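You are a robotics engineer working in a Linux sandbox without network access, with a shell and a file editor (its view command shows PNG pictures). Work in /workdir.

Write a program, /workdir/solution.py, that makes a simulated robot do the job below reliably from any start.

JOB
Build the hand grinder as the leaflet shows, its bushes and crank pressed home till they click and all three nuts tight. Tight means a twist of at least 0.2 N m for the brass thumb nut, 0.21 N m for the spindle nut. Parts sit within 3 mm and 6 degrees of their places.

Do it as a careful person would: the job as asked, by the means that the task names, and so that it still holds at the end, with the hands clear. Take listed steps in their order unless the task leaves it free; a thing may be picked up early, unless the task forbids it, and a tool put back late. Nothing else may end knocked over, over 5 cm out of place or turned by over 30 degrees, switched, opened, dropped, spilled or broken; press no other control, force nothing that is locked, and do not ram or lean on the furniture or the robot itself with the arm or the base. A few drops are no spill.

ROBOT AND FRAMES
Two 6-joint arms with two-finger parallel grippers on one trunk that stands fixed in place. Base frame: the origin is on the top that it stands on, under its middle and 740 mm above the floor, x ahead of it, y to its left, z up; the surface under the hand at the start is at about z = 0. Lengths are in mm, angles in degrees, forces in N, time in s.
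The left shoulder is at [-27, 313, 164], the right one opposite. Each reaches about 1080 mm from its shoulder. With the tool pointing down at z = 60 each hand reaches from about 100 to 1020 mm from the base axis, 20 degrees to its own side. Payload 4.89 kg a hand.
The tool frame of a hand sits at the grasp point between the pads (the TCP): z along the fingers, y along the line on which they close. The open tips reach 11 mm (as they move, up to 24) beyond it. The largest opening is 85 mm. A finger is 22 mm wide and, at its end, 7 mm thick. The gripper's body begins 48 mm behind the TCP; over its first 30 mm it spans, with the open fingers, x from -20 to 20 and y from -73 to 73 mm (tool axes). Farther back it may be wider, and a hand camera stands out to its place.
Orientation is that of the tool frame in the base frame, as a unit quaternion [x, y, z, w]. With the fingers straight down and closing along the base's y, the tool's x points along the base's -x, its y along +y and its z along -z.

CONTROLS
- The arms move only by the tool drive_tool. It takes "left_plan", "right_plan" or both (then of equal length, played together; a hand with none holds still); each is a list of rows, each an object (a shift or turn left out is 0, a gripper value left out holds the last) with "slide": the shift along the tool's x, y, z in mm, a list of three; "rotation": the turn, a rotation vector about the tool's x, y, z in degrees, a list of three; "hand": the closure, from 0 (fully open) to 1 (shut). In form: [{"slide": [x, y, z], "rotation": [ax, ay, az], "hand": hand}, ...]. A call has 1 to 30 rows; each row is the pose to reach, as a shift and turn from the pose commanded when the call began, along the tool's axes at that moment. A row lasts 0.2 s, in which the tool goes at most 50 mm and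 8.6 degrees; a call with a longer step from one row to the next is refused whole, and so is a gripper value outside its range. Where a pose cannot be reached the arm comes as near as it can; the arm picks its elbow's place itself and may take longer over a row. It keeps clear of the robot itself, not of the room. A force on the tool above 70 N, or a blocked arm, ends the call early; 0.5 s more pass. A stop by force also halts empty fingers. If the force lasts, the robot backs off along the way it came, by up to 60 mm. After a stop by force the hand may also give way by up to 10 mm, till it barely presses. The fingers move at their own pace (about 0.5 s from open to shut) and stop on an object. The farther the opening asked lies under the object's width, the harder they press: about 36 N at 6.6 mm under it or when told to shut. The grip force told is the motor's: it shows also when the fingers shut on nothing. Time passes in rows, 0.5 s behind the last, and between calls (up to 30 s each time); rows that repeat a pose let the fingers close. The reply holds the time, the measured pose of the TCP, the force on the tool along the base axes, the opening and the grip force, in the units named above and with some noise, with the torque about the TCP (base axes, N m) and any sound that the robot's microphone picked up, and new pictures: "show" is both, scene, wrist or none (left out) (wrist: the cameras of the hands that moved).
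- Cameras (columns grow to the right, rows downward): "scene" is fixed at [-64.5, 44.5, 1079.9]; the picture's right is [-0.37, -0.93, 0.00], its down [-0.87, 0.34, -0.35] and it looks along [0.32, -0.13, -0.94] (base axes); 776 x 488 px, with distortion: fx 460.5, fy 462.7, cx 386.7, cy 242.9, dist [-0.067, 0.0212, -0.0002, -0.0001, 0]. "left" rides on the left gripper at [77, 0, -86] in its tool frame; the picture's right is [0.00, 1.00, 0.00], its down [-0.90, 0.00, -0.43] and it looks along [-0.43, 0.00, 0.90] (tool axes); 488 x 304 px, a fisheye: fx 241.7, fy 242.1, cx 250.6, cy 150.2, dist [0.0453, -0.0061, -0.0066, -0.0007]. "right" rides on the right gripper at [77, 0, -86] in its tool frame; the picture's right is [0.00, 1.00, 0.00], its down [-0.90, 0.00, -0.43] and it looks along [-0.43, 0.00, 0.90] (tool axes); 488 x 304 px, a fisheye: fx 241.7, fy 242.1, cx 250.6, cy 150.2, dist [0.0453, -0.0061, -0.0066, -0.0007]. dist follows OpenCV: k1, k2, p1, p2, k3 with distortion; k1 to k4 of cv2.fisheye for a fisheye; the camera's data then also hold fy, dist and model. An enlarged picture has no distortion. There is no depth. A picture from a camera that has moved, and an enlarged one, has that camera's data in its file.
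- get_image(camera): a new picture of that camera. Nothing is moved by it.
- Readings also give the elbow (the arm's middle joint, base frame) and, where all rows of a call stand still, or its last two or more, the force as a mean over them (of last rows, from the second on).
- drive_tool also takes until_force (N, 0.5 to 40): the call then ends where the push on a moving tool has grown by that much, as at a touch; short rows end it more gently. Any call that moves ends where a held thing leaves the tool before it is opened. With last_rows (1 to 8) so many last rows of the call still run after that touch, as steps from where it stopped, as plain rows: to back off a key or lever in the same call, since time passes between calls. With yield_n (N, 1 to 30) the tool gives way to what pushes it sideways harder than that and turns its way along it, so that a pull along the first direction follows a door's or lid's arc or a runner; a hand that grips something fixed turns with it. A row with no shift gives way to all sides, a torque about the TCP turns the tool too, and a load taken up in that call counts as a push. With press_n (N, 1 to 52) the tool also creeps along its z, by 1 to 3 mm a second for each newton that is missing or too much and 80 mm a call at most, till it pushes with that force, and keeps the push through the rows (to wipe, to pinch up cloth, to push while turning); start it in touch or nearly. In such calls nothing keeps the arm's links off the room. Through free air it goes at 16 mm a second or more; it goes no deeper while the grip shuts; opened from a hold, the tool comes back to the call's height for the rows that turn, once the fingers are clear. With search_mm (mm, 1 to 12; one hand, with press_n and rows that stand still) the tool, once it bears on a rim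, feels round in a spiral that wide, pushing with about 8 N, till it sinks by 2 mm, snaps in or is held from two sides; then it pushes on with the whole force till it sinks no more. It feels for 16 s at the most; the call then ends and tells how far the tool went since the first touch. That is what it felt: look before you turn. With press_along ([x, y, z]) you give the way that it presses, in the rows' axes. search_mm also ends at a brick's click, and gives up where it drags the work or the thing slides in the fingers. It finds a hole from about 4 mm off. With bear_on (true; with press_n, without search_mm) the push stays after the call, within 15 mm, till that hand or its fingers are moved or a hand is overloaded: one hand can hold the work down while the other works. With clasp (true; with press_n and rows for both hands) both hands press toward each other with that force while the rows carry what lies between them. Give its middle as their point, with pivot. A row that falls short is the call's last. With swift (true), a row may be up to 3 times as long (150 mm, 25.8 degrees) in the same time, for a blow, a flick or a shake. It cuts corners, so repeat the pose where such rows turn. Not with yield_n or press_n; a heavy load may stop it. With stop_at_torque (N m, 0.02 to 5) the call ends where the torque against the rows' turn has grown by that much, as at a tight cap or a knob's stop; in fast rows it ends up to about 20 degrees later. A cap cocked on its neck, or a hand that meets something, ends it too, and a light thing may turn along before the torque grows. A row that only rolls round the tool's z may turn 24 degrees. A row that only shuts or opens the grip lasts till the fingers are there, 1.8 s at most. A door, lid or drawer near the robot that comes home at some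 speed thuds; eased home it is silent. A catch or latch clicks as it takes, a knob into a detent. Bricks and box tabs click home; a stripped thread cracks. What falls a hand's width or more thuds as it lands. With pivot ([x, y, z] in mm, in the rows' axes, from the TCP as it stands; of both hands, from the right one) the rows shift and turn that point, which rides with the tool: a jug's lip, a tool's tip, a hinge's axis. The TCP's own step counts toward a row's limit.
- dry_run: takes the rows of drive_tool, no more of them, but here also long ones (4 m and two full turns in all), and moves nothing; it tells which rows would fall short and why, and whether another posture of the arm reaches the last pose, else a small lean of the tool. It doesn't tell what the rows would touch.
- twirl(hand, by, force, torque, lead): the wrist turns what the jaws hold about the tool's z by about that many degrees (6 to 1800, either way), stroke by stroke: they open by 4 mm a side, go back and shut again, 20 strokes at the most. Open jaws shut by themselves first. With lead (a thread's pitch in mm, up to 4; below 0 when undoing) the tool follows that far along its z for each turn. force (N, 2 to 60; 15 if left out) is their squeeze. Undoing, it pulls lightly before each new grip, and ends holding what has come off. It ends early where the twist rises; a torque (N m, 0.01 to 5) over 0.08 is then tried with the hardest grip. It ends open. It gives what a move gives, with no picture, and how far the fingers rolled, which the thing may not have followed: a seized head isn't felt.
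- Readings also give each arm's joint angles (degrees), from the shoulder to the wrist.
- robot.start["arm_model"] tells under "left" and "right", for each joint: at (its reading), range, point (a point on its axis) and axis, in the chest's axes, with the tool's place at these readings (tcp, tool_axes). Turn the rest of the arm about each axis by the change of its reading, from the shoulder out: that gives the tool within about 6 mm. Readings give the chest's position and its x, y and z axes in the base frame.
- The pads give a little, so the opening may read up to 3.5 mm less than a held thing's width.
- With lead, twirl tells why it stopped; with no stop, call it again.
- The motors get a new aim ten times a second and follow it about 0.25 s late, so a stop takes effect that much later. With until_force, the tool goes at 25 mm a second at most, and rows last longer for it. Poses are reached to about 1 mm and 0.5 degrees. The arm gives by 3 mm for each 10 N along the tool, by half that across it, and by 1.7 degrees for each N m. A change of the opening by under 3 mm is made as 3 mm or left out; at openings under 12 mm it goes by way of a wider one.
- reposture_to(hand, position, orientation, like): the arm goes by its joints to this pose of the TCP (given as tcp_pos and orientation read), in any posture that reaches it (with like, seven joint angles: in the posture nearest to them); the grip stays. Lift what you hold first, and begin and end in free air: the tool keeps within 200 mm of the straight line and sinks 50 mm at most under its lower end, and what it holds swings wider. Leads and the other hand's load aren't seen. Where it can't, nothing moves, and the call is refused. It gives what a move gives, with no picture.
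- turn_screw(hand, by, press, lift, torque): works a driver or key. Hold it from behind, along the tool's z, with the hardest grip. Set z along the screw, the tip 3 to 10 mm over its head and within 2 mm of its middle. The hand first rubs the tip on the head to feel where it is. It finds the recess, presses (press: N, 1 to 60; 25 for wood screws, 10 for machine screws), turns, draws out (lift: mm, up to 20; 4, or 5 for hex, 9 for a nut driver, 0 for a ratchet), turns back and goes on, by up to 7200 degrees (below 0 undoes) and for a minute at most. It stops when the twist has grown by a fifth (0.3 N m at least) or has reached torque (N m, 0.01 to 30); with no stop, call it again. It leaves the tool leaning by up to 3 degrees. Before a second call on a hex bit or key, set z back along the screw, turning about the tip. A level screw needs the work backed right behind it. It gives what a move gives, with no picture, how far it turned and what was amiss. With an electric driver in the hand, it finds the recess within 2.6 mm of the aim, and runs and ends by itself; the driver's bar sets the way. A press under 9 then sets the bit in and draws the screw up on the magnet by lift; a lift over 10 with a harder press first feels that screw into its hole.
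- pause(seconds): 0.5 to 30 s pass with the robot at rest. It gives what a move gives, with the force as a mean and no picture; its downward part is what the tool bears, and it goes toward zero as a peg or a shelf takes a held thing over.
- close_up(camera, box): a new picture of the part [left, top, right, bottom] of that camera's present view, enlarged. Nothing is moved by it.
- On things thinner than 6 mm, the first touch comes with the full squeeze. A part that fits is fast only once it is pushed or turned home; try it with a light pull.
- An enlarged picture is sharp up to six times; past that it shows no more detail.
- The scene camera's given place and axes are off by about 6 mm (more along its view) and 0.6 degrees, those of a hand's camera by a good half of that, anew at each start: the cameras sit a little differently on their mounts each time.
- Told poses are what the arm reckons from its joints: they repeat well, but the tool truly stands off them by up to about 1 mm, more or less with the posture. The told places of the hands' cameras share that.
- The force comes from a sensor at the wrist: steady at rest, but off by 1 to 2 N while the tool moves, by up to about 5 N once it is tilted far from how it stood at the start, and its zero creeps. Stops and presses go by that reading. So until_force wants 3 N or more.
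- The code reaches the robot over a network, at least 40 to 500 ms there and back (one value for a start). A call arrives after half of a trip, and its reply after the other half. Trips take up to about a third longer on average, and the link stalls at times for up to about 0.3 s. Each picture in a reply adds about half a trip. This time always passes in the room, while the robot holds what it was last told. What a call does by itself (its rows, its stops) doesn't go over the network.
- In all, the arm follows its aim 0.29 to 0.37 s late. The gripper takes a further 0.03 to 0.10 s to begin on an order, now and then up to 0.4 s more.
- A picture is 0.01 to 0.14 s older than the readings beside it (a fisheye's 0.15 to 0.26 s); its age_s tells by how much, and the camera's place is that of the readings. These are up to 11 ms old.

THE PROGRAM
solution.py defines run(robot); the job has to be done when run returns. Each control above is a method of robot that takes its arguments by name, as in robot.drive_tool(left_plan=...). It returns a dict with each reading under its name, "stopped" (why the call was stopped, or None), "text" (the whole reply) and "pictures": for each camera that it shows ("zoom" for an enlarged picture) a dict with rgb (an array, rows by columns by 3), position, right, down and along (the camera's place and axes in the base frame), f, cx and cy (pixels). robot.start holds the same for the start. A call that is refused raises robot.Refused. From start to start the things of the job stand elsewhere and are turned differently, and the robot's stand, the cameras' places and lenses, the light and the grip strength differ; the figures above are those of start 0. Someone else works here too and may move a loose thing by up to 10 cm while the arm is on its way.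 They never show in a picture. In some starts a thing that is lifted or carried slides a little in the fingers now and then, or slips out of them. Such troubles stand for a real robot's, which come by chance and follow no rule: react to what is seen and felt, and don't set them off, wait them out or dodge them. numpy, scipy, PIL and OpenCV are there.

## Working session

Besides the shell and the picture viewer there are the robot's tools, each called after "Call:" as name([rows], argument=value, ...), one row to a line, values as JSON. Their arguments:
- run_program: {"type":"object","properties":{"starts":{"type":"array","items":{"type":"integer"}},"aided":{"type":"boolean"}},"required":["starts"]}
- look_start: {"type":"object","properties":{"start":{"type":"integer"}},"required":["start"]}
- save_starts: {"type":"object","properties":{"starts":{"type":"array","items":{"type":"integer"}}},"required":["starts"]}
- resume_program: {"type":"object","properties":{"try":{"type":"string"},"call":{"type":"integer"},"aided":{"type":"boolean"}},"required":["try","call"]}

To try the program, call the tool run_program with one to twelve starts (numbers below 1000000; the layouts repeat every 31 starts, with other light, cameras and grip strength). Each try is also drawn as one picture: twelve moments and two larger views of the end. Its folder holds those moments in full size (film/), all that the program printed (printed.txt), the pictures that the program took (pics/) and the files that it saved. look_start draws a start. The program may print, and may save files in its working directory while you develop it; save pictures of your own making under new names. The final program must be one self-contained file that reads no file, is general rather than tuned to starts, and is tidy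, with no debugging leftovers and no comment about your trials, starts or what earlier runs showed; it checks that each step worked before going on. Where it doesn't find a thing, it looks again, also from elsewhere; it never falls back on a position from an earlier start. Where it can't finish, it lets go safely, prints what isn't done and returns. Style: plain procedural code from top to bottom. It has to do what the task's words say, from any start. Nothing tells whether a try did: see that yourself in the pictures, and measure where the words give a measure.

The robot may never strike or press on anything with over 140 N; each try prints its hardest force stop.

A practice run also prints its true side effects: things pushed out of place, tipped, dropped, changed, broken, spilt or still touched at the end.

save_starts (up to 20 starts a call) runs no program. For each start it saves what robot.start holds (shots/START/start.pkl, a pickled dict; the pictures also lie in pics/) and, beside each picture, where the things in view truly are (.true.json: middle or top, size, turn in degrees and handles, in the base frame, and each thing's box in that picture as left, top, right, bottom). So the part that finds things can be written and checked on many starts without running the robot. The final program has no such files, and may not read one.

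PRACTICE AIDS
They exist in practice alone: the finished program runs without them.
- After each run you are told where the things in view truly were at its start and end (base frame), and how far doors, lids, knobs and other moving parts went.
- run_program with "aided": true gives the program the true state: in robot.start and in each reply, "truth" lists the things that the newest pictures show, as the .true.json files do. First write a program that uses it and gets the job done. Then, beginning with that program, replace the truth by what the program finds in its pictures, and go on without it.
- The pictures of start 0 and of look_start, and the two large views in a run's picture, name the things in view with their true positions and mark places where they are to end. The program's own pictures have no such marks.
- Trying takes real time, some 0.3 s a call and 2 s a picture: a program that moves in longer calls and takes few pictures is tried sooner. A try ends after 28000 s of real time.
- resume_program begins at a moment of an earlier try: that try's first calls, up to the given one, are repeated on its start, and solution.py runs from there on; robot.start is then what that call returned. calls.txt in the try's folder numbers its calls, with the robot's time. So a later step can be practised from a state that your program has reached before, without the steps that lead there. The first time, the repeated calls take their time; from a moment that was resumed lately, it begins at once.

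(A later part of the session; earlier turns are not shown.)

```bash
cd /workdir; cat src/30_fit.py src/40_move.py
```

```text
# ------------------------------------------------------------------ fitting shapes to pictures
# A view is an undistorted picture with its camera's pose and the hand that is in it.


def project(view, points):
    local = apply(inverse(view["pose"]), points)
    return local[:, :2] / np.maximum(local[:, 2:], 1.0) * view["f"] + view["centre"]


def on_level(view, pixels, z):
    """Where the rays through these pixels meet the level plane at height z."""
    rays = np.c_[(np.atleast_2d(pixels) - view["centre"]) / view["f"], np.ones(len(np.atleast_2d(pixels)))]
    rays = rays @ view["pose"][:3, :3].T
    eye = view["pose"][:3, 3]
    return eye + rays * ((z - eye[2]) / np.minimum(rays[:, 2], -0.05))[:, None]


def in_sight(view, points, blockers):
    """Which points lie inside the picture and behind none of the (shape, pose) blockers."""
    pixels = project(view, points)
    seen = np.all((pixels > 4) & (pixels < np.array(view["smooth"].shape[1::-1]) - 5), axis=1)
    for shape, pose in list(blockers) + view["blockers"]:
        back = inverse(pose)
        seen[seen] = ~hidden(shape, apply(back, points[seen]), apply(back, view["pose"][:3, 3]))
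    return seen


def edges(view, shape, pose, others=()):
    """The points of a shape's edges that the view shows, and their tangents, in the shape's frame."""
    eye = apply(inverse(pose), view["pose"][:3, 3])
    step = 3.0 * size(eye) / view["f"]
    points, tangents, probes = [], [], []
    for prism in shape:
        ring, along = tooth_outline(prism) if prism["teeth"] else outline(prism, step)
        facing = prism["high"] if eye[2] > prism["high"] else prism["low"]
        for z in (facing,) if prism["teeth"] or prism["colour"] == "bore" else (prism["low"], prism["high"]):
            points.append(at_height(ring, z))
            tangents.append(at_height(along, 0))
            probes.append(points[-1] + (0, 0, (0.9 if z == prism["high"] else -0.9) * (prism["colour"] == "bore")))
        if prism["teeth"] or prism["colour"] == "bore":
            continue
        to_eye = eye[:2] - prism["at"]
        if prism["corner"] == 0:
            feet = prism["half"] * np.array([(1, 1), (1, -1), (-1, 1), (-1, -1)])
        elif prism["corner"] == prism["half"].max() < size(to_eye):
            angle = np.arctan2(to_eye[1], to_eye[0]) + np.arccos(prism["corner"] / size(to_eye)) * np.array([-1, 1])
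            feet = prism["corner"] * np.c_[np.cos(angle), np.sin(angle)]
        else:
            continue
        count = int(min(40, (prism["high"] - prism["low"]) * size(to_eye) / size(eye) / step))
        for z in prism["low"] + (np.arange(count) + 0.5) / max(count, 1) * (prism["high"] - prism["low"]):
            points.append(at_height(feet + prism["at"], z))
            tangents.append(np.tile([0.0, 0.0, 1.0], (len(feet), 1)))
            probes.append(points[-1])
    seen = in_sight(view, apply(pose, np.vstack(probes)), [(shape, pose)] + list(others))
    return np.vstack(points)[seen], np.vstack(tangents)[seen]


def pixels_and_normals(view, points, tangents):
    pixels = project(view, points)
    along = project(view, points + 0.2 * tangents) - pixels
    along /= np.maximum(np.hypot(along[:, 0], along[:, 1]), 1e-9)[:, None]
    return pixels, np.c_[-along[:, 1], along[:, 0]]


def sample(image, pixels):
    pixels = pixels.astype(np.float32)
    return cv2.remap(image, pixels[..., 0], pixels[..., 1], cv2.INTER_LINEAR, borderMode=cv2.BORDER_REPLICATE)


def contrast(view, pixels, normals, reach):
    """How sharply the colour changes across each edge point, at offsets of -reach..reach pixels."""
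    offsets = np.arange(-reach - 0.5, reach + 1.0)
    profile = sample(view["smooth"], pixels[:, None] + offsets[None, :, None] * normals[:, None])
    return np.linalg.norm(np.diff(profile, axis=1), axis=2) / (profile.mean((1, 2))[:, None] + 30)


def nearest_edges(view, pixels, normals, spread):
    """For each edge point the offset of the likeliest edge in the picture, and the trust in it."""
    reach = int(2.5 * spread) + 2
    slope = contrast(view, pixels, normals, reach)
    before, middle, after = slope[:, :-2], slope[:, 1:-1], slope[:, 2:]
    offset = np.arange(1 - reach, reach) + 0.5 * (after - before) / np.maximum(2 * middle - before - after, 1e-6)
    offset = np.clip(offset, -reach, reach)
    trust = middle ** 2 / (middle ** 2 + view["faint"] ** 2) * np.exp(-0.5 * (offset / spread) ** 2)
    trust[(middle < before) | (middle < after)] = 0
    best = (np.arange(len(pixels)), trust.argmax(1))
    return offset[best], trust[best]


def support(view, shape, pose, others=()):
    """The share of the shape's visible edges that the picture bears out."""
    points, tangents = edges(view, shape, pose, others)
    if len(points) < 12:
        return 0.0
    pixels, normals = pixels_and_normals(view, apply(pose, points), tangents @ pose[:3, :3].T)
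    spread = np.hypot(1.0, 0.3 * view["f"] / size(pose[:3, 3] - view["pose"][:3, 3]))
    return float(nearest_edges(view, pixels, normals, spread)[1].mean())


def slide_to_edges(view, shape, pose, axes, reach, others=()):
    """Tries all shifts of up to reach along two axes and gives the pose whose edges agree best."""
    points, tangents = edges(view, shape, pose, others)
    if len(points) < 12:
        return pose
    keep = slice(None, None, 1 + len(points) // 400)
    points, tangents = apply(pose, points[keep]), tangents[keep] @ pose[:3, :3].T
    pixels, normals = pixels_and_normals(view, points, tangents)
    rates = np.array([((project(view, points + axis) - pixels) * normals).sum(1) for axis in axes])
    span = int(reach * np.hypot(*rates).max()) + 2
    slope = contrast(view, pixels, normals, span)
    slope = slope ** 2 / (slope ** 2 + 4 * view["faint"] ** 2)
    steps = np.linspace(-reach, reach, 2 * min(span, 40) + 1)
    shifts = np.array([(a, b) for a in steps for b in steps if np.hypot(a, b) <= reach])
    columns = np.clip(np.rint(shifts @ rates).astype(int) + span, 0, 2 * span)
    return frame(shifts[slope[np.arange(len(points)), columns].mean(1).argmax()] @ np.array(axes)) @ pose


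def fit(views, shape, pose, give, axes=None, others=(), reach=1.3):
    """Draws a shape onto the edges within reach in the views; give is its freedom along and about the axes."""
    axes = np.eye(3) if axes is None else axes
    middle = np.mean([np.r_[p["at"], (p["low"] + p["high"]) / 2] for p in shape], axis=0)
    widest = np.clip(reach * views[0]["f"] / size(apply(pose, middle) - views[0]["pose"][:3, 3]), 3, 9)
    moved = np.zeros(6)
    for round_, spread in enumerate([*np.geomspace(widest, 1, 3 + int(widest / 2)), 1, 1]):
        if round_ % 3 == 0:
            shown = [(view, *edges(view, shape, pose, others)) for view in views]
        centre = apply(pose, middle)
        normal_matrix = np.diag(1.0 / np.maximum(give, 1e-4) ** 2)
        pull = -normal_matrix @ moved
        for view, points, tangents in shown:
            if len(points) < 6:
                continue
            points = apply(pose, points)
            pixels, normals = pixels_and_normals(view, points, tangents @ pose[:3, :3].T)
            offset, trust = nearest_edges(view, pixels, normals, spread)
            rate = np.array([((project(view, points + 0.1 * axis) - pixels) * normals).sum(1) * 10
                             for axis in axes.T]).T
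            rate = np.c_[rate, np.cross((points - centre) @ axes, rate) * np.pi / 180]
            error = np.hypot(0.8, 0.15 * view["f"] / size(centre - view["pose"][:3, 3]))
            trust *= 25 / (trust.sum() + 40) / error ** 2
            normal_matrix += rate.T @ (rate * trust[:, None])
            pull += rate.T @ (offset * trust)
        change = np.linalg.solve(normal_matrix, pull)
        moved += change
        pose = frame(centre + axes @ change[:3], axes @ change[3:]) @ frame(-centre) @ pose
    return pose



# ------------------------------------------------------------------ keeping clear
# A thing is a dict with a name, a shape and a pose. A load is a thing and its pose in the tool frame.

ARMS = {}
THINGS = []
MAST = {"name": "mast", "pose": np.eye(4),
        "shape": [rod(46, 0, 60, "grey", -5), bar(100, 28, 60, 120, "grey", -50), bar(70, 34, 120, 900, "grey", -85)]}
AMPLE = 30.0


class Trouble(Exception):
    """A step can't be done."""


class Slipped(Exception):
    """A part has left the fingers."""


@lru_cache(maxsize=None)
def hand_skin(gap):
    return np.vstack([skin(hand_shape(gap)[2:], 5), skin(hand_shape(gap)[:2] + WRIST_SHAPE, 11)])


@lru_cache(maxsize=None)
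def part_skin(name):
    return skin(SHAPES[name], 5)


def bulk(thing):
    """The middle and the radius of a ball round a thing."""
    if "ball" not in thing:
        low = np.min([np.r_[p["at"] - p["half"], p["low"]] for p in thing["shape"]], axis=0)
        high = np.max([np.r_[p["at"] + p["half"], p["high"]] for p in thing["shape"]], axis=0)
        thing["ball"] = (low + high) / 2, size(high - low) / 2
    return apply(thing["pose"], thing["ball"][0]), thing["ball"][1]


def room_at(points, radii, things):
    """The least distance between balls and things, up to AMPLE."""
    least, radii = AMPLE, np.broadcast_to(radii, len(points))
    low, high = points.min(0) - radii.max() - AMPLE, points.max(0) + radii.max() + AMPLE
    for thing in things:
        middle, radius = bulk(thing)
        if size(np.clip(middle, low, high) - middle) < radius:
            near = ((points - middle) ** 2).sum(1) < (radius + radii + least) ** 2
            if near.any():
                local = apply(inverse(thing["pose"]), points[near])
                least = min(least, (distance(thing["shape"], local) - radii[near]).min())
    return least


def named(name):
    return [thing for thing in THINGS if thing["name"] == name]


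def standing(*but):
    """The things that no hand holds, without these."""
    left_out = list(but) + [arm["load"][0] for arm in ARMS.values() if arm["load"]]
    return [thing for thing in THINGS if not any(thing is other for other in left_out)]


def hand_points(tool, gap, load=None):
    points = hand_skin(round(gap))
    return apply(tool, np.vstack([points, apply(load[1], part_skin(load[0]["name"]))]) if load else points)


def lowest(tool, gap, load=None):
    return hand_points(tool, gap, load)[:, 2].min()


def arm_balls(hand, tool):
    """An arm with its hand as balls."""
    round_hand = np.c_[apply(tool, [(0, 0, -10), (0, 0, -90), (60, 0, -100), (0, 0, -150)]), [60, 75, 45, 45]]
    return np.vstack([links(hand, posture(hand, tool)), round_hand])


def arm_room(hand, tool, other=None):
    """How far an arm keeps from its limits, itself, the other arm and the things; below 0 it can't go there."""
    stance = posture(hand, tool)
    lift, bend, tip, stretch = joints(stance)
    spare = min(160 - abs(stance[0]), 90 + lift, 105 - lift, 157.5 - bend, tip + 60, 265 - tip,
                65 - abs(stance[4]), 168 - abs(stance[5]))
    least = min(stance[1] - 110, 2 * (808 - stretch), 3 * spare)
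    if least < 0:
        return least
    balls, points = links(hand, stance), apply(tool, hand_skin(60)[::12])
    mine = np.vstack([balls, np.c_[points, np.zeros(len(points))]])
    others = arm_balls(OTHER[hand], ARMS[OTHER[hand]]["aim"] if other is None else other)
    return min(least, (cdist(points, balls[:23, :3]) - balls[:23, 3]).min() - 12,
               (cdist(mine[:, :3], others[:, :3]) - others[:, 3] - mine[:, 3:]).min() - 20,
               room_at(mine[4:, :3], mine[4:, 3], [MAST, *named("wall")]), (balls[10:, 2] - balls[10:, 3]).min() - 15,
               room_at(balls[4:, :3], balls[4:, 3], standing()) - 3)


# ------------------------------------------------------------------ moving
# An arm's "aim" is the pose last commanded and its "tool" the pose last measured.


def take_readings(reply):
    for hand, arm in ARMS.items():
        if hand + "_tcp_pos" in reply:
            turn = Rotation.from_quat(reply[hand + "_orientation"]).as_rotvec(degrees=True)
            arm.update(tool=frame(reply[hand + "_tcp_pos"], turn), gap=reply[hand + "_finger_gap"],
                       force=np.array(reply[hand + "_wrist_force"]), torque=np.array(reply[hand + "_ft_torque"]))
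            if arm["load"]:
                arm["load"][0]["pose"] = arm["tool"] @ arm["load"][1]
    return reply


def rows_to(hand, poses):
    """The rows that lead through these poses; their turns run on past half a circle."""
    rows, last = [], np.zeros(3)
    for step in inverse(ARMS[hand]["aim"]) @ np.array(poses):
        turn = turn_of(step)
        last = min((turn, turn * (1 - 360 / max(size(turn), 1e-6))), key=lambda either: size(either - last))
        rows.append({"slide": step[:3, 3].tolist(), "rotation": last.tolist()})
    return rows


def drive(robot, hand, rows, **options):
    """Plays rows and keeps track of the aim, which is drawn toward the measured pose."""
    arm = ARMS[hand]
    reply = take_readings(robot.drive_tool(**{hand + "_plan": rows}, **options))
    slide = rows[-1].get("slide", (0, 0, 0))
    aim = arm["aim"] @ frame(slide, rows[-1].get("rotation", (0, 0, 0)))
    shift, turn = arm["tool"][:3, 3] - aim[:3, 3], turn_of(arm["tool"] @ inverse(aim))
    trust = 0.2 if size(slide[:2]) > 10 else 0.0
    arm["aim"] = frame(turn=turn * np.where(np.abs(turn) > 0.6, 1, trust)) @ aim
    arm["aim"][:3, 3] = aim[:3, 3] + shift * np.where(np.abs(shift) > 1.1, 1, trust)
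    if arm["load"] and arm["gap"] < 3:
        raise Slipped
    return reply


def apart(a, b):
    """The distance and the angle between two poses."""
    cosine = (np.trace(a[:3, :3].T @ b[:3, :3]) - 1) / 2
    return size(b[:3, 3] - a[:3, 3]), float(np.degrees(np.arccos(np.clip(cosine, -1, 1))))


def line(start, goal, step=40.0):
    """Poses on the straight way to a goal."""
    far, angle = apart(start, goal)
    count = max(1, int(np.ceil(max(far / step, angle / 7.5))))
    move = inverse(start) @ goal
    return [start @ frame(move[:3, 3] * k / count, turn_of(move) * k / count) for k in range(1, count + 1)]


def sweep(hand, start, goal, step):
    """Poses on the way that changes the arm's posture evenly."""
    first, last = posture(hand, start), posture(hand, goal)
    shares = np.linspace(0, 1, 13)
    poses = [tool_of(hand, first + (last - first) * share) for share in shares]
    rows = np.cumsum([0] + [max(np.divide(apart(a, b), (step, 7.3))) + 1e-6 for a, b in zip(poses, poses[1:])])
    shares = np.interp(np.linspace(0, rows[-1], int(rows[-1]) + 2)[1:], rows, shares)
    return [tool_of(hand, first + (last - first) * share) for share in shares]


def route(hand, start, goal, gap, load=None):
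    """A clear way to the goal, or None. A load is kept low, an empty hand above all that the bench may hold."""
    things, step = standing(*named("wall")), 26 if load else 44
    limit = min(arm_room(hand, start), arm_room(hand, goal), 0) - 1
    sagging = load and (load[0], inverse(start) @ raised(start, -8) @ load[1])

    def clear(tool, margin, *loads):
        return (all(room_at(hand_points(tool, gap, held), 0, things) >= margin for held in loads)
                and arm_room(hand, tool) >= limit)

    def lifted(poses):
        lows = np.array([lowest(tool, gap, load) for tool in poses])
        gone = np.cumsum([0] + [size(b[:2, 3] - a[:2, 3]) for a, b in zip(poses, poses[1:])])
        ramp = np.minimum(lows[0] + 0.8 * gone, lows[-1] + 0.8 * (gone[-1] - gone))
        heights = np.full(len(lows), 22.0) if load else np.maximum(lows, np.minimum(ramp, 135))
        heights[[0, -1]] = lows[[0, -1]]
        for k, tool in enumerate(poses):
            while not clear(raised(tool, heights[k] - lows[k]), 8, load, *[sagging] * bool(load)):
                heights[k] += 8 + heights[k] / 12
                if heights[k] > 520:
                    return None
        heights = maximum_filter1d(heights, 3)
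        poses = [raised(tool, rise) for tool, rise in zip(poses, heights - lows)]
        for end, above in ((start, poses[0]), (goal, poses[-1])):
            margin = min(room_at(hand_points(end, gap), 0, things), 8) - 1.5
            if not all(clear(tool, margin, None) for tool in line(end, above, 12)):
                return None
        if min(arm_room(hand, tool) for tool in poses) >= limit:
            return (heights + 30).sum(), [start] + poses + [goal]

    ways, aside = [], np.cross(UP, goal[:3, 3] - start[:3, 3])
    for bend in (0, 80, -80, 170, -170):
        middle = frame(bend * aside / max(size(aside), 200)) @ tool_of(hand, (posture(hand, start) + posture(hand, goal)) / 2)
        way = lifted([start] + sweep(hand, start, middle, step) + sweep(hand, middle, goal, step))
        ways += [way] * bool(way)
        if ways and (not load or size(aside) < 120):
            break
    poses = min(ways, key=lambda way: way[0])[1] if ways else []
    return [tool for a, b in zip(poses, poses[1:]) if sum(apart(a, b)) > 0.01 for tool in line(a, b, step + 3)] or poses[-1:] or None


def reachable(robot, hand, poses):
    """Asks the robot whether the arm can follow these poses."""
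    poses = poses[::-1][::1 + len(poses) // 30][::-1]
    try:
        return "fall short" not in robot.dry_run(**{hand + "_plan": rows_to(hand, poses)})["text"]
    except robot.Refused:
        return True


def follow(robot, hand, poses, **options):
    """Moves through the poses and comes to rest; gives the reason if the robot stopped short."""
    while poses:
        rows = rows_to(hand, poses[:22])
        poses = poses[22:]
        stopped = drive(robot, hand, rows + rows[-1:] * (not poses), **options)["stopped"]
        if stopped or poses and apart(ARMS[hand]["aim"], poses[0])[0] > 49.5:
            return stopped or "fell short"
    return None


def go_straight(robot, hand, goal, step=40.0, **options):
    return follow(robot, hand, line(ARMS[hand]["aim"], goal, step), **options)


def travel(robot, hand, goal):
    """Goes to the goal by a clear way; tells whether the tool got there."""
    arm = ARMS[hand]
    poses = route(hand, arm["aim"], goal, arm["gap"], arm["load"])
    if poses is None or not reachable(robot, hand, poses) or follow(robot, hand, poses):
        return False
    if 1.2 < max(apart(arm["tool"], goal)) < 25:
        go_straight(robot, hand, goal)
    return max(apart(arm["tool"], goal)) < 3


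def set_gap(robot, hand, gap, rows=2):
    return drive(robot, hand, [{"hand": float(np.clip(1 - gap / 85.4, 0, 1))}] * rows)


def parking(hand, spots):
    """Resting poses for an arm while the other works at these spots, the best first."""
    columns = np.vstack([np.linspace((*spot[:2], 100), (*spot[:2], 450), 5) for spot in spots])
    columns = np.vstack([columns, (columns + foot(OTHER[hand])) / 2 + (0, 0, 350)])
    tools = [tool_of(hand, np.array([SIDE[hand] * swing, reach, 610, 0, 0, 0]))
             for swing, reach in ((-35, 280), (-10, 280), (15, 280), (45, 360), (80, 420), (115, 420))]
    if lowest(ARMS[hand]["aim"], 85) > 150:
        tools.append(ARMS[hand]["aim"])

    def merit(tool):
        balls = arm_balls(hand, tool)
        return min((cdist(columns, balls[:, :3]) - balls[:, 3]).min(), 190) - effort(hand, tool) / 2

    return sorted((tool for tool in tools if arm_room(hand, tool) > 0), key=merit, reverse=True) or [ARMS[hand]["aim"]]


def make_way(robot, hand, spots):
    """Gets the other arm out of the way of this hand's work at these spots."""
    other = OTHER[hand]
    for tool in parking(other, spots):
        if max(apart(tool, ARMS[other]["aim"])) < 5 or travel(robot, other, tool):
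            return


# ------------------------------------------------------------------ looking


def body(hand, tool, other):
    """The robot as the balls that may block a hand's view."""
    mast = [(-5, 0, 20, 50)] + [(-60, 0, z, 70) for z in range(80, 700, 70)]
    return np.vstack([links(hand, posture(hand, tool))[:-6], arm_balls(OTHER[hand], other), mast])


def look(robot, hand, spot=None, radius=0.0):
    """An enlarged picture of a ball round a spot, or of all before the fingers."""
    arm = ARMS[hand]
    lens, pose = arm["lens"], arm["tool"] @ arm["mount"]
    middle, half = np.array([lens["cx"], 152.0]), 152.0
    if spot is not None:
        ray = apply(inverse(pose), spot)
        off_axis = np.arctan2(size(ray[:2]), ray[2])
        middle = (lens["cx"], lens["cy"]) + lens["f"] * off_axis * ray[:2] / max(size(ray[:2]), 1e-6)
        half = np.clip(lens["f"] * np.arctan2(radius, size(ray)), 41, 152)
    middle = np.clip(middle, half, np.array(lens["rgb"].shape[1::-1]) - half)
    box = [int(round(edge)) for edge in (*(middle - half), *(middle + half))]
    picture = robot.close_up(camera=hand, box=box)["pictures"]["zoom"]
    return {"rgb": picture["rgb"], "smooth": cv2.GaussianBlur(picture["rgb"].astype(np.float32), (0, 0), 0.8),
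            "pose": pose, "f": picture["f"], "centre": np.array([picture["cx"], picture["cy"]]), "faint": 0.035,
            "hand": hand, "tool": arm["tool"], "blockers": [(hand_shape(arm["gap"]), arm["tool"])],
            "balls": body(hand, arm["tool"], ARMS[OTHER[hand]]["tool"]), "slack": arm["slack"]}


def viewpoint(spot, far, yaw, slant, above=0.0):
    """The tool pose whose camera sees a spot from so far, slanted from the vertical, so many degrees above its axis."""
    tool = pointing_down((0, 0, 0), yaw, 25.5 + above - slant)
    camera = tool @ CAMERA_MOUNT
    ray = camera[:3, :3] @ (0, -np.sin(np.radians(above)), np.cos(np.radians(above)))
    return frame(np.asarray(spot) - far * ray - camera[:3, 3]) @ tool


def effort(hand, tool):
    """About how many rows it takes the arm to get to a pose."""
    change = posture(hand, tool) - posture(hand, ARMS[hand]["aim"])
    return size(change / (5, 45, 45, 8, 8, 8))


def go_to_one(robot, hand, tools):
    """Goes to the first of these poses that has room and can be reached."""
    arm = ARMS[hand]
    clear = (tool for tool in tools if arm_room(hand, tool) > 8 and lowest(tool, arm["gap"], arm["load"]) > 15
             and room_at(hand_points(tool, arm["gap"], arm["load"]), 0, standing()) > 12)
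    return any(travel(robot, hand, tool) for tool in islice(clear, 6))


def wake(robot):
    """Starts afresh from what the robot tells at the start."""
    THINGS.clear()
    for hand in SIDE:
        ARMS[hand] = {"mount": CAMERA_MOUNT, "lens": robot.start["pictures"][hand], "load": None, "slack": 4.0}
    take_readings(robot.start)
    for arm in ARMS.values():
        arm["aim"] = arm["tool"]
```

```bash
cd /workdir; cat src/50_measure.py src/52_find.py src/54_room.py
```

```text
# ------------------------------------------------------------------ measuring


def new_thing(name, pose, shape=None):
    return {"name": name, "pose": pose, "shape": [dict(prism) for prism in shape or SHAPES[name]]}


def neighbours(thing):
    """The shapes and poses of the things that may hide this one."""
    middle, radius = bulk(thing)
    return [(other["shape"], other["pose"]) for other in THINGS if other is not thing and other["name"] in SHAPES
            and size(bulk(other)[0] - middle) < radius + bulk(other)[1] + 40]


def read_teeth(views, thing, others):
    """Turns each wheel of a thing so that its teeth lie on those in the views."""
    for prism in thing["shape"]:
        if not prism["teeth"]:
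            continue
        turns = np.linspace(0, 360 / prism["teeth"], 36, endpoint=False)
        scores = np.zeros(len(turns))
        ring, along = (at_height(xy, z) for xy, z in zip(tooth_outline(prism), (prism["high"], 0)))
        for view in views:
            seen = in_sight(view, apply(thing["pose"], ring), [(thing["shape"], thing["pose"])] + others)
            for k, turn in enumerate(turns if seen.sum() > 20 else ()):
                pose = thing["pose"] @ frame((*prism["at"], 0), (0, 0, turn)) @ frame((*-prism["at"], 0))
                pixels, normals = pixels_and_normals(view, apply(pose, ring[seen]), along[seen] @ pose[:3, :3].T)
                slope = contrast(view, pixels, normals, 1).mean(1)
                scores[k] += (slope / (slope + 2 * view["faint"])).sum()
        prism["phase"] += turns[(2 * scores + np.roll(scores, 1) + np.roll(scores, -1)).argmax()]


def measure(views, thing, reach, give):
    """Puts a thing where the views show it, at most reach away; gives how well they bear it out."""
    others, shape = neighbours(thing), thing["shape"]
    if reach:
        thing["pose"] = slide_to_edges(views[0], shape, thing["pose"], np.eye(3)[:2], reach, others)
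    for _ in range(2 if any(prism["teeth"] for prism in shape) else 1):
        read_teeth(views, thing, others)
        thing["pose"] = fit(views, shape, thing["pose"], np.array(give), others=others)
    return min(support(view, shape, thing["pose"], others) for view in views)


def calibrate(robot, hand, thing):
    """Finds how the camera sits on a hand, from views of one thing from all round."""
    arm, views = ARMS[hand], []
    middle, radius = bulk(thing)
    middle = middle * (1, 1, 0.4)
    swing = posture(hand, pointing_down(middle, 0))[0]
    turns = (-135, -80, -25, 30, 85, 140)
    if posture(hand, arm["tool"])[5] * SIDE[hand] > 0:
        turns = turns[::-1]
    for turn, above in zip(turns, (22, 4, 22, 4, 22, 4)):
        tools = [viewpoint(middle, far, swing + turn + more, 25.5 + above - pitch, above)
                 for pitch in (0, 15, -15, 30) for far in (140 + radius, 220 + radius) for more in (0, -20, 20)]
        if go_to_one(robot, hand, tools):
            views.append(look(robot, hand, middle, radius))
    matches, others, shape = [], neighbours(thing), thing["shape"]
    for view in views:
        pose = slide_to_edges(view, shape, thing["pose"], np.eye(3)[:2], 14, others)
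        pose = fit([view], shape, pose, np.array([5, 5, 5, 1, 1, 3]), others=others, reach=3)
        if support(view, shape, pose, others) > 0.3:
            points, tangents = edges(view, shape, pose, others)
            pixels, normals = pixels_and_normals(view, apply(pose, points), tangents @ pose[:3, :3].T)
            offset, trust = nearest_edges(view, pixels, normals, 1.0)
            matches.append((view, points, pixels + offset[:, None] * normals, normals * np.sqrt(trust)[:, None]))
    if len(matches) < 3:
        return False

    def misfit(x):
        pose, mount = frame((*x[6:8], 0)) @ thing["pose"] @ frame(turn=(0, 0, x[8])), CAMERA_MOUNT @ frame(x[:3], x[3:6])
        errors = [((project({**view, "pose": view["tool"] @ mount}, apply(pose, points)) - pixels) * normals).sum(1)
                  for view, points, pixels, normals in matches]
        return np.concatenate(errors + [x / (1.5, 1.5, 2.5, 0.2, 0.2, 0.2, 9, 9, 9)])

    best = least_squares(misfit, np.zeros(9), loss="soft_l1")
    if np.median(np.abs(best.fun)) > 1.0:
        return False
    arm.update(mount=CAMERA_MOUNT @ frame(best.x[:3], best.x[3:6]), slack=1.5)
    thing["pose"] = frame((*best.x[6:8], 0)) @ thing["pose"] @ frame(turn=(0, 0, best.x[8]))
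    return True


# ------------------------------------------------------------------ telling things by colour and outline
# Hues are log ratios of red to green and of green to blue, taken against those of the bench.

HUES = {"wood": (0, 0), "brown": (0.17, 0.03), "grey": (-0.13, -0.21), "green": (-0.55, 0.02), "orange": (0.27, 0.33),
        "yellow": (0.03, 0.55), "pink": (0.2, -0.24), "red": (0.7, -0.1), "blue": (-0.5, -0.6)}
LABELS = ["hidden", *HUES, "dark", "pale"]
PASSES_FOR = {
    "grey": {"grey": 1, "dark": 1, "pale": 1}, "dark": {"dark": 1, "grey": 0.7}, "pale": {"pale": 1, "grey": 0.9},
    "green": {"green": 1, "dark": 0}, "orange": {"orange": 1, "brown": 0.1, "red": 0.3, "yellow": 0.1},
    "yellow": {"yellow": 1, "orange": 0.2, "wood": -0.6}, "pink": {"pink": 1, "red": 0.3, "pale": 0.3, "brown": 0},
    "red": {"red": 1, "orange": 0.3, "pink": 0.3, "brown": 0}, "wood": {"wood": 0.4, "brown": 0.5, "orange": 0.4},
}
WORTH = {colour: np.float32([{"hidden": 0, "wood": -1, "brown": -1, **passes}.get(label, -0.4) for label in LABELS])
         for colour, passes in PASSES_FOR.items()}
MAIN_COLOUR = {"bed": "green", "bridge": "green", "stone": "pink", "crank": "red", "drive gear": "yellow",
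               "thumb nut": "yellow", "bush": "orange"}
# The ways a part can rest: its tilt, and its turn about its own axis before that.
RESTS = {
    "bed": [(0, 0)], "bush": [(0, 0), (76, 0), (180, 0)], "pinion": [(0, 0), (98, 0)],
    "double gear": [(0, 0), (32, 0), (90, 0), (125, 0)], "drive gear": [(0, 0), (47, 0), (90, 0), (120, 0)],
    "pillar": [(0, 0), (90, 0)], "bridge": [(0, 0), (90, 90)], "flange": [(0, 0), (90, 0)],
    "thumb nut": [(0, 0), (90, 0), (180, 0)], "stone": [(0, 0), (90, 0)], "spindle nut": [(0, 0), (90, 0), (180, 0)],
    "tool rest": [(0, 0), (80, 0), (84, 90), (180, 0)],
    "crank": [(0, 0), (23, 0), (90, 87), (90, -87), (141, 180)],
}
ROUND = ("bush", "pinion", "double gear", "drive gear", "pillar", "flange", "thumb nut", "stone", "spindle nut")
RACK_TOP = 22.0


@lru_cache(maxsize=None)
def corners(half_x, half_y, corner, low, high):
    angles = (np.arange(16) + 0.5) * np.pi / 8
    out = np.c_[np.cos(angles), np.sin(angles)]
    ring = np.sign(out) * (half_x - corner, half_y - corner) + 1.01 * corner * out
    return np.vstack([at_height(ring, low), at_height(ring, high)])


def patches(view, shape, pose):
    """The colour and the outline in the picture of each prism of a shape, the farthest first."""
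    local = inverse(view["pose"]) @ pose
    height = inverse(local)[2, 3]
    found = []
    for prism in sorted(solids(shape), key=lambda prism: -abs(prism["low"] + prism["high"] - 2 * height)):
        points = apply(local, corners(*prism["half"], prism["corner"], prism["low"], prism["high"]) + (*prism["at"], 0))
        if points[:, 2].max() > 5:
            pixels = points[:, :2] / np.maximum(points[:, 2:], 5) * view["f"] + view["centre"]
            found.append((prism["colour"], cv2.convexHull(pixels.astype(np.float32))[:, 0]))
    return found


def fill(image, polygon, value, rim=0):
    polygon = np.rint(polygon * 8).astype(np.int32)
    cv2.fillConvexPoly(image, polygon, value, cv2.LINE_8, 3)
    if rim:
        cv2.polylines(image, [polygon], True, value, 2 * rim, cv2.LINE_8, 3)
    return image


def own_body(view):
    """Where the robot itself is in a view."""
    mask = np.zeros(view["rgb"].shape[:2], np.uint8)
    for shape, pose in view["blockers"]:
        for _, polygon in patches(view, shape, pose):
            fill(mask, polygon, 1, int(view["f"] / 40))
    for *middle, radius in view["balls"]:
        if apply(inverse(view["pose"]), middle)[2] > radius + 15:
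            rim = middle + (radius + 15) * BALL
            fill(mask, cv2.convexHull(project(view, rim).astype(np.float32))[:, 0], 1)
    return mask > 0


BALL = np.array([(x, y, z) for x in (-1, 0, 1) for y in (-1, 0, 1) for z in (-1, 0, 1) if x or y or z], float)
BALL /= np.linalg.norm(BALL, axis=1)[:, None]


def read_colours(view):
    """Gives each pixel of a view a label, and tells how much redder than the bench it is."""
    light = np.log(view["smooth"] + 6)
    tone = np.dstack([-np.diff(light, axis=2), light.mean(2)])
    robot, small = own_body(view), tone[2::4, 2::4]
    rows, columns = np.mgrid[2:tone.shape[0]:4, 2:tone.shape[1]:4]
    ahead = on_level(view, np.c_[columns.ravel(), rows.ravel()], 0)[:, 0].reshape(rows.shape)
    bench = np.float32((ahead > -60) & (ahead < 680) & (small[..., 2] > 3.8) & ~robot[2::4, 2::4])[..., None]
    wood = usual = np.float32([0.16, 0.25, 4.9])
    for blur in (0, 0, 0, 18, 14):
        like = bench * np.exp(-((small - wood)[..., :2] ** 2).sum(2, keepdims=True) / 0.07 ** 2)
        wood = whole = ((small * like).sum((0, 1)) + 20 * usual) / (like.sum() + 20)
        if blur:
            wood = ((cv2.GaussianBlur(small * like, (0, 0), blur) + 0.02 * whole)
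                    / (cv2.GaussianBlur(like, (0, 0), blur)[..., None] + 0.02))
    view["redness"] = (tone - whole) @ np.float32([1, 0.4, 0])
    tone -= cv2.resize(wood, tone.shape[1::-1])
    hues = np.float32(list(HUES.values()))
    label = (1 + (tone[..., :2] @ hues.T - (hues ** 2).sum(1) / 2).argmax(2)).astype(np.uint8)
    grey, plain, light = label == LABELS.index("grey"), label <= LABELS.index("brown"), tone[..., 2]
    label[grey & (light < -0.45) | plain & (light < -1.1)] = LABELS.index("dark")
    label[grey & (light > 0.15) | plain & (light > 0.45)] = LABELS.index("pale")
    label[(tone[..., 0] < -0.11) & (tone[..., 1] > 0) & (light > 0.08) & plain] = LABELS.index("yellow")
    view["label"] = label * ~robot
    return view


def explain(views, things):
    """Strikes from the views' labels what these things account for."""
    for view in views:
        for thing in things:
            far = size(bulk(thing)[0] - view["pose"][:3, 3])
            for colour, polygon in patches(view, thing["shape"], thing["pose"]):
                if (polygon.max(0) > 0).all() and (polygon.min(0) < view["left"].shape[::-1]).all():
                    mask = fill(np.zeros_like(view["left"]), polygon, 1, int(view["slack"] * view["f"] / far) + 2) > 0
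                    if colour in WORTH:
                        mask &= WORTH[colour][view["left"]] >= 0
                    view["left"][mask] = 0


def unexplained(views, things):
    """Starts each view's labels afresh, without those of these things."""
    for view in views:
        view["left"] = view["label"].copy()
    explain(views, things)


def likeness(view, shape, pose, shifts, cell):
    """For each shift of a shape, the area that the view bears out less what it denies; and the shape's area there."""
    middle = apply(pose, [*shape[0]["at"], shape[0]["high"]])
    depth = apply(inverse(view["pose"]), middle)[2]
    pixels = project(view, middle + np.vstack([np.zeros(3), np.eye(3)]))
    if depth < 40 or np.abs(pixels[0] - np.array(view["left"].shape[::-1]) / 2).max() > 0.6 * max(view["left"].shape):
        return np.zeros(len(shifts)), 1.0
    parts = patches(view, shape, pose)
    spread = np.vstack([polygon for _, polygon in parts])
    cell *= max(1, np.ptp(spread, axis=0).max() * depth / view["f"] / 110)
    scale = depth / view["f"] / cell
    moves = shifts @ (pixels[1:] - pixels[0]) * scale
    slack = round(view["slack"] / cell)
    margin, low = int(np.abs(moves).max()) + slack + 2, np.floor(spread.min(0) * scale) - 4
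    extent = (np.ceil(spread.max(0) * scale) + 5 - low).astype(int)
    colours = list(dict.fromkeys(colour for colour, _ in parts))
    drawn = np.zeros(extent[::-1], np.uint8)
    for colour, polygon in parts:
        middle = polygon.mean(0)
        inward = 0.5 / np.maximum(np.hypot(*(polygon - middle).T)[:, None], 1e-6)
        fill(drawn, polygon * scale - (polygon - middle) * inward - low, 1 + colours.index(colour))
    rim = (cv2.dilate(drawn, np.ones((7, 7))) > 0) & (cv2.dilate(drawn, np.ones((3, 3))) == 0)
    label = cv2.warpAffine(view["left"], np.c_[np.eye(2) * scale, margin - low], tuple(extent + 2 * margin),
                           flags=cv2.INTER_NEAREST)
    worth = [WORTH[colour] for colour in colours]
    layers = zip(worth + [-np.float32(np.max(worth, axis=0) > 0.6)], [drawn == 1 + k for k in range(len(worth))] + [rim])
    scores = sum(cv2.matchTemplate(values[label], np.float32(mask), cv2.TM_CCORR) for values, mask in layers)
    scores = 0.85 * cv2.dilate(scores, np.ones((2 * slack + 1,) * 2)) + 0.15 * scores
    return sample(scores, (moves + margin)[None])[0] * cell ** 2, np.count_nonzero(drawn) * cell ** 2


@lru_cache(maxsize=None)
def shift_grid(reach, heights, step):
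    steps = np.arange(-int(reach / step), int(reach / step) + 1) * step
    return np.array([(x, y, z) for z in heights for x in steps for y in steps if np.hypot(x, y) <= reach])


def compare(views, name, pose, reach, heights=(0,), cell=1.2):
    """A guess at a part, shifted to where it agrees best with the views, and how sure the best two views make it."""
    shifts = shift_grid(round(reach), heights, cell)
    scores, areas = zip(*[likeness(view, SHAPES[name], pose, shifts, cell) for view in views])
    best = sum(scores).argmax()
    shares = sorted(score[best] / area for score, area in zip(scores, areas) if score.any())
    return {"name": name, "pose": frame(shifts[best]) @ pose, "score": sum(scores)[best],
            "sure": np.mean(shares[-2:] or 0) + min(shares + [0]) / 2}


def turned_to_fit(views, guess, axes, angles, heights=(0,)):
    """Turns a guess about its middle for as long as it gets better."""
    guess = compare(views, guess["name"], guess["pose"], 4, heights)
    for angle in angles:
        middle = apply(guess["pose"], part_skin(guess["name"]).mean(0))
        for axis in axes:
            turns = [frame(middle, side * angle * np.array(axis)) @ frame(-middle) for side in (-1, 1)]
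            guess = max([guess] + [compare(views, guess["name"], turn @ guess["pose"], 4, heights) for turn in turns],
                        key=lambda guess: guess["score"])
    return guess


def resting(name, tilt, spin):
    """The pose of a part that rests on the bench in this way, with its middle over the origin."""
    pose = frame(turn=(0, tilt, 0)) @ frame(turn=(0, 0, spin))
    points = apply(pose, part_skin(name))
    return frame(-np.r_[points[:, :2].mean(0), points[:, 2].min()]) @ pose


@lru_cache(maxsize=None)
def resting_poses(name):
    """All the poses in which a part may rest over the origin, and the height of its middle in each."""
    poses = []
    for tilt, spin in RESTS[name]:
        for yaw in range(0, 360, 360 if name in ROUND and tilt % 180 == 0 else 20):
            poses.append(frame(turn=(0, 0, yaw)) @ resting(name, tilt, spin))
    return [(pose, apply(pose, part_skin(name))[:, 2].mean()) for pose in poses]


@lru_cache(maxsize=None)
def blob_areas(name):
    """The least and the greatest area that a part's blob may have."""
    areas = [cv2.contourArea(cv2.convexHull(np.float32(part_skin(name)[:, axes]))) for axes in ([0, 1], [0, 2], [1, 2])]
    return 0.3 * min(areas), 1.7 * max(areas)


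def blobs(views, colour):
    """The patches of a colour in the views, as area, view and middle, the largest first."""
    found = []
    for view in views:
        mask = cv2.morphologyEx(np.uint8(WORTH[colour][view["left"]] > 0.6), cv2.MORPH_CLOSE, np.ones((5, 5)))
        _, _, stats, middles = cv2.connectedComponentsWithStats(mask)
        pixel = apply(inverse(view["pose"]), on_level(view, middles, 20))[:, 2] / view["f"]
        found += [(area, view, middle) for area, middle in list(zip(stats[:, 4] * pixel ** 2, middles))[1:] if area > 100]
    return sorted(found, key=lambda blob: -blob[0])


def levels(spot):
    """The heights at which a part may rest at a spot."""
    tops = [max(prism["high"] for prism in thing["shape"]) for thing in named("rack") + named("bed")
            if flat_distance(thing["shape"][0], apply(inverse(thing["pose"]), spot)[:2]) < 20]
    return tuple(range(0, int(min(max(tops + [0]), 30)) + 1, 2))


def underside(name, pose):
    return apply(pose, part_skin(name))[:, 2].min()


def grounded(name, pose):
    return raised(pose, -underside(name, pose))


def merit(guess):
    """A guess's score, with a preference for upright parts."""
    return guess["score"] - 0.08 * abs(guess["score"]) * (guess["pose"][2, 2] < 0.99)


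def recognise(views, area, view, middle, names):
    """The part, and its pose, that best accounts for a blob."""
    heights = levels(on_level(view, middle, 20)[0])
    guesses = [compare([view], name, frame(on_level(view, middle, height + heights[-1] / 2)[0] * (1, 1, 0)) @ pose,
                       area ** 0.5 / 4 + 3 + heights[-1] / 4, heights[::5], 2.4)
               for name in names for pose, height in resting_poses(name)]
    guesses.sort(key=lambda guess: -guess["score"])
    if guesses[0]["sure"] < 0.25:
        return guesses[0]
    upright = [[guess for guess in guesses if guess["name"] == name and guess["pose"][2, 2] > 0.99][:2] for name in names]
    guesses = [compare(views, guess["name"], grounded(guess["name"], guess["pose"]), 14 + heights[-1] / 2, heights, 1.8)
               for guess in sum(upright, guesses[:8])]
    guesses.sort(key=merit, reverse=True)
    return max((turned_to_fit(views, guess, [UP], (10, 5, 2)) for guess in guesses[:3 if guesses[0]["sure"] > 0.2 else 1]),
               key=merit)


def find_parts(views, names, within):
    """The parts of these names that the views' labels still show, at places for which within is true."""
    found = []
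    for colour in dict.fromkeys([*MAIN_COLOUR.values(), "grey"]):
        kinds = [name for name in names if MAIN_COLOUR.get(name, "grey") == colour]
        for area, view, middle in blobs(views, colour) if kinds else ():
            fitting = [name for name in kinds if blob_areas(name)[0] < area < blob_areas(name)[1]]
            around = cv2.getRectSubPix(WORTH[colour][view["left"]], (9 + int(area ** 0.5 / 2),) * 2, tuple(middle))
            if fitting and (around > 0.6).sum() > 12 and within(on_level(view, middle, 20)[0]):
                guess = recognise(views, area, view, middle, fitting)
                thing = {**new_thing(guess["name"], guess["pose"]), "sure": guess["sure"]}
                if guess["sure"] > 0.4 and within(bulk(thing)[0]):
                    found.append(thing)
                    explain(views, [thing])
    return found


# ------------------------------------------------------------------ the bench and what else stands on it

CELL = 4.0
BENCH = np.stack(np.meshgrid(np.arange(-120, 840, CELL), np.arange(-1400, 1400, CELL), [0], indexing="ij"), -1)[:, :, 0]
LEAF = [bar(143, 214, -30, 3, "paper")]
RACK = [bar(124, 35, 0, RACK_TOP, "wood"), bar(105, 5, RACK_TOP, 36, "wood")]


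def seen_at(view, image, points):
    """What an image of a view holds at a grid of points; 0 outside it."""
    local = apply(inverse(view["pose"]), points)
    pixels = np.float32(local[..., :2] / np.maximum(local[..., 2:], 0.1) * view["f"] + view["centre"])
    return cv2.remap(image, pixels[..., 0], pixels[..., 1], cv2.INTER_NEAREST)


def votes(views, points):
    """For each of a grid of points, how many views see wood there and how many something else."""
    labels = np.array([seen_at(view, view["left"], points) for view in views])
    other = (labels > LABELS.index("brown")).sum(0)
    return (labels > 0).sum(0) - other, other


def best_rectangle(evidence, half, yaws):
    """The place on the bench where a rectangle stands out most from its surroundings, and by how much."""
    steps = np.arange(-65, 66) * CELL
    grid, best = np.stack(np.meshgrid(steps, steps, [0], indexing="ij"), -1)[:, :, 0], (-np.inf, None)
    for yaw in yaws:
        outside = flat_distance(bar(*half, 0, 0, "wood"), apply(frame(turn=(0, 0, -yaw)), grid)[..., :2])
        inside, rim = (outside < 0) & (outside > -40), (outside > 2) & (outside < 20)
        scores = cv2.filter2D(np.float32(evidence), -1, inside / inside.sum() - rim / rim.sum(),
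                              borderType=cv2.BORDER_CONSTANT)
        if scores.max() > best[0]:
            best = scores.max(), frame(BENCH.reshape(-1, 3)[scores.argmax()], (0, 0, yaw))
    return best


def find_wall(views):
    """How far ahead the bench ends at the wall: the sharpest change of colour that runs all along it."""
    strip = BENCH[BENCH[:, 0, 0] > 640]
    change, count = 0, 50
    for view in views:
        light = np.log(seen_at(view, view["smooth"], strip) + 20)
        seen = seen_at(view, view["label"], strip) > 0
        seen = seen[2:] & seen[:-2]
        change += (np.minimum(np.linalg.norm(light[2:] - light[:-2], axis=2), 0.4) * seen).sum(1)
        count += seen.sum(1)
    peaks, sizes = find_peaks(change / count, prominence=0.01)
    return strip[1 + peaks[sizes["prominences"].argmax()], 0, 0] if len(peaks) else 690.0


def find_leaflet(views, middle):
    wood, other = votes(views, BENCH)
    covered = np.where(other > 2 * wood, 1, -np.sign(wood)) * (np.abs(BENCH[..., 1] - middle) < 550)
    score, pose = best_rectangle(covered, (97, 210), np.arange(-30, 30.1, 1.5))
    return [new_thing("leaflet", pose @ frame((48 * side, 0, 132), (0, 70 * side, 0)), LEAF)
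            for side in (-1, 1) if score > 0.6]


def find_racks(views, middle):
    top = BENCH + (0, 0, RACK_TOP)
    plain = [np.isin(seen_at(view, view["label"], top), (1, 2)) for view in views]
    redness = sum(seen_at(view, view["redness"], top) * seen for view, seen in zip(views, plain)) / (sum(plain) + 0.5)
    redness = np.clip(redness, -0.05, 0.12) * (np.abs(BENCH[..., 1] - middle) < 720) * (np.abs(BENCH[..., 0] - 350) < 310)
    racks = []
    for _ in range(2):
        yaw = heading(best_rectangle(redness, (120, 33), range(0, 180, 6))[1][:2, 0])
        score, pose = best_rectangle(redness, (120, 33), yaw + np.arange(-4, 4.1))
        racks += [new_thing("rack", pose, RACK)] * bool(score > 0.025)
        redness[flat_distance(RACK[0], apply(inverse(pose), BENCH)[..., :2]) < 15] = 0
    return racks


def find_clutter(views, within):
    """Boxes round whatever the views show on the bench that isn't accounted for."""
    grid = BENCH[::2, ::2]
    heights, filled = np.zeros(grid.shape[:2]), within(grid)
    for z in range(4, 280, 12):
        wood, other = votes(views, grid + (0, 0, z))
        filled = filled & (other > 3 * wood) & (other > (z > 100))
        filled = cv2.morphologyEx(np.uint8(filled), cv2.MORPH_OPEN, np.ones((2, 2) if z > 4 else (3, 3))) > 0
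        heights[filled] = z + 10
    count, labels = cv2.connectedComponents(np.uint8(heights > 0))
    boxes = []
    for patch in (labels == k for k in range(1, count)):
        middle, sides, yaw = cv2.minAreaRect(np.float32(grid[patch][:, :2] - CELL))
        box = bar(*np.divide(sides, 2) + 2 * CELL, 0, np.percentile(heights[patch], 85), "paper", corner=min(sides) / 4)
        boxes.append(new_thing("clutter", frame((*middle, 0), (0, 0, yaw)), [box]))
    return boxes
```

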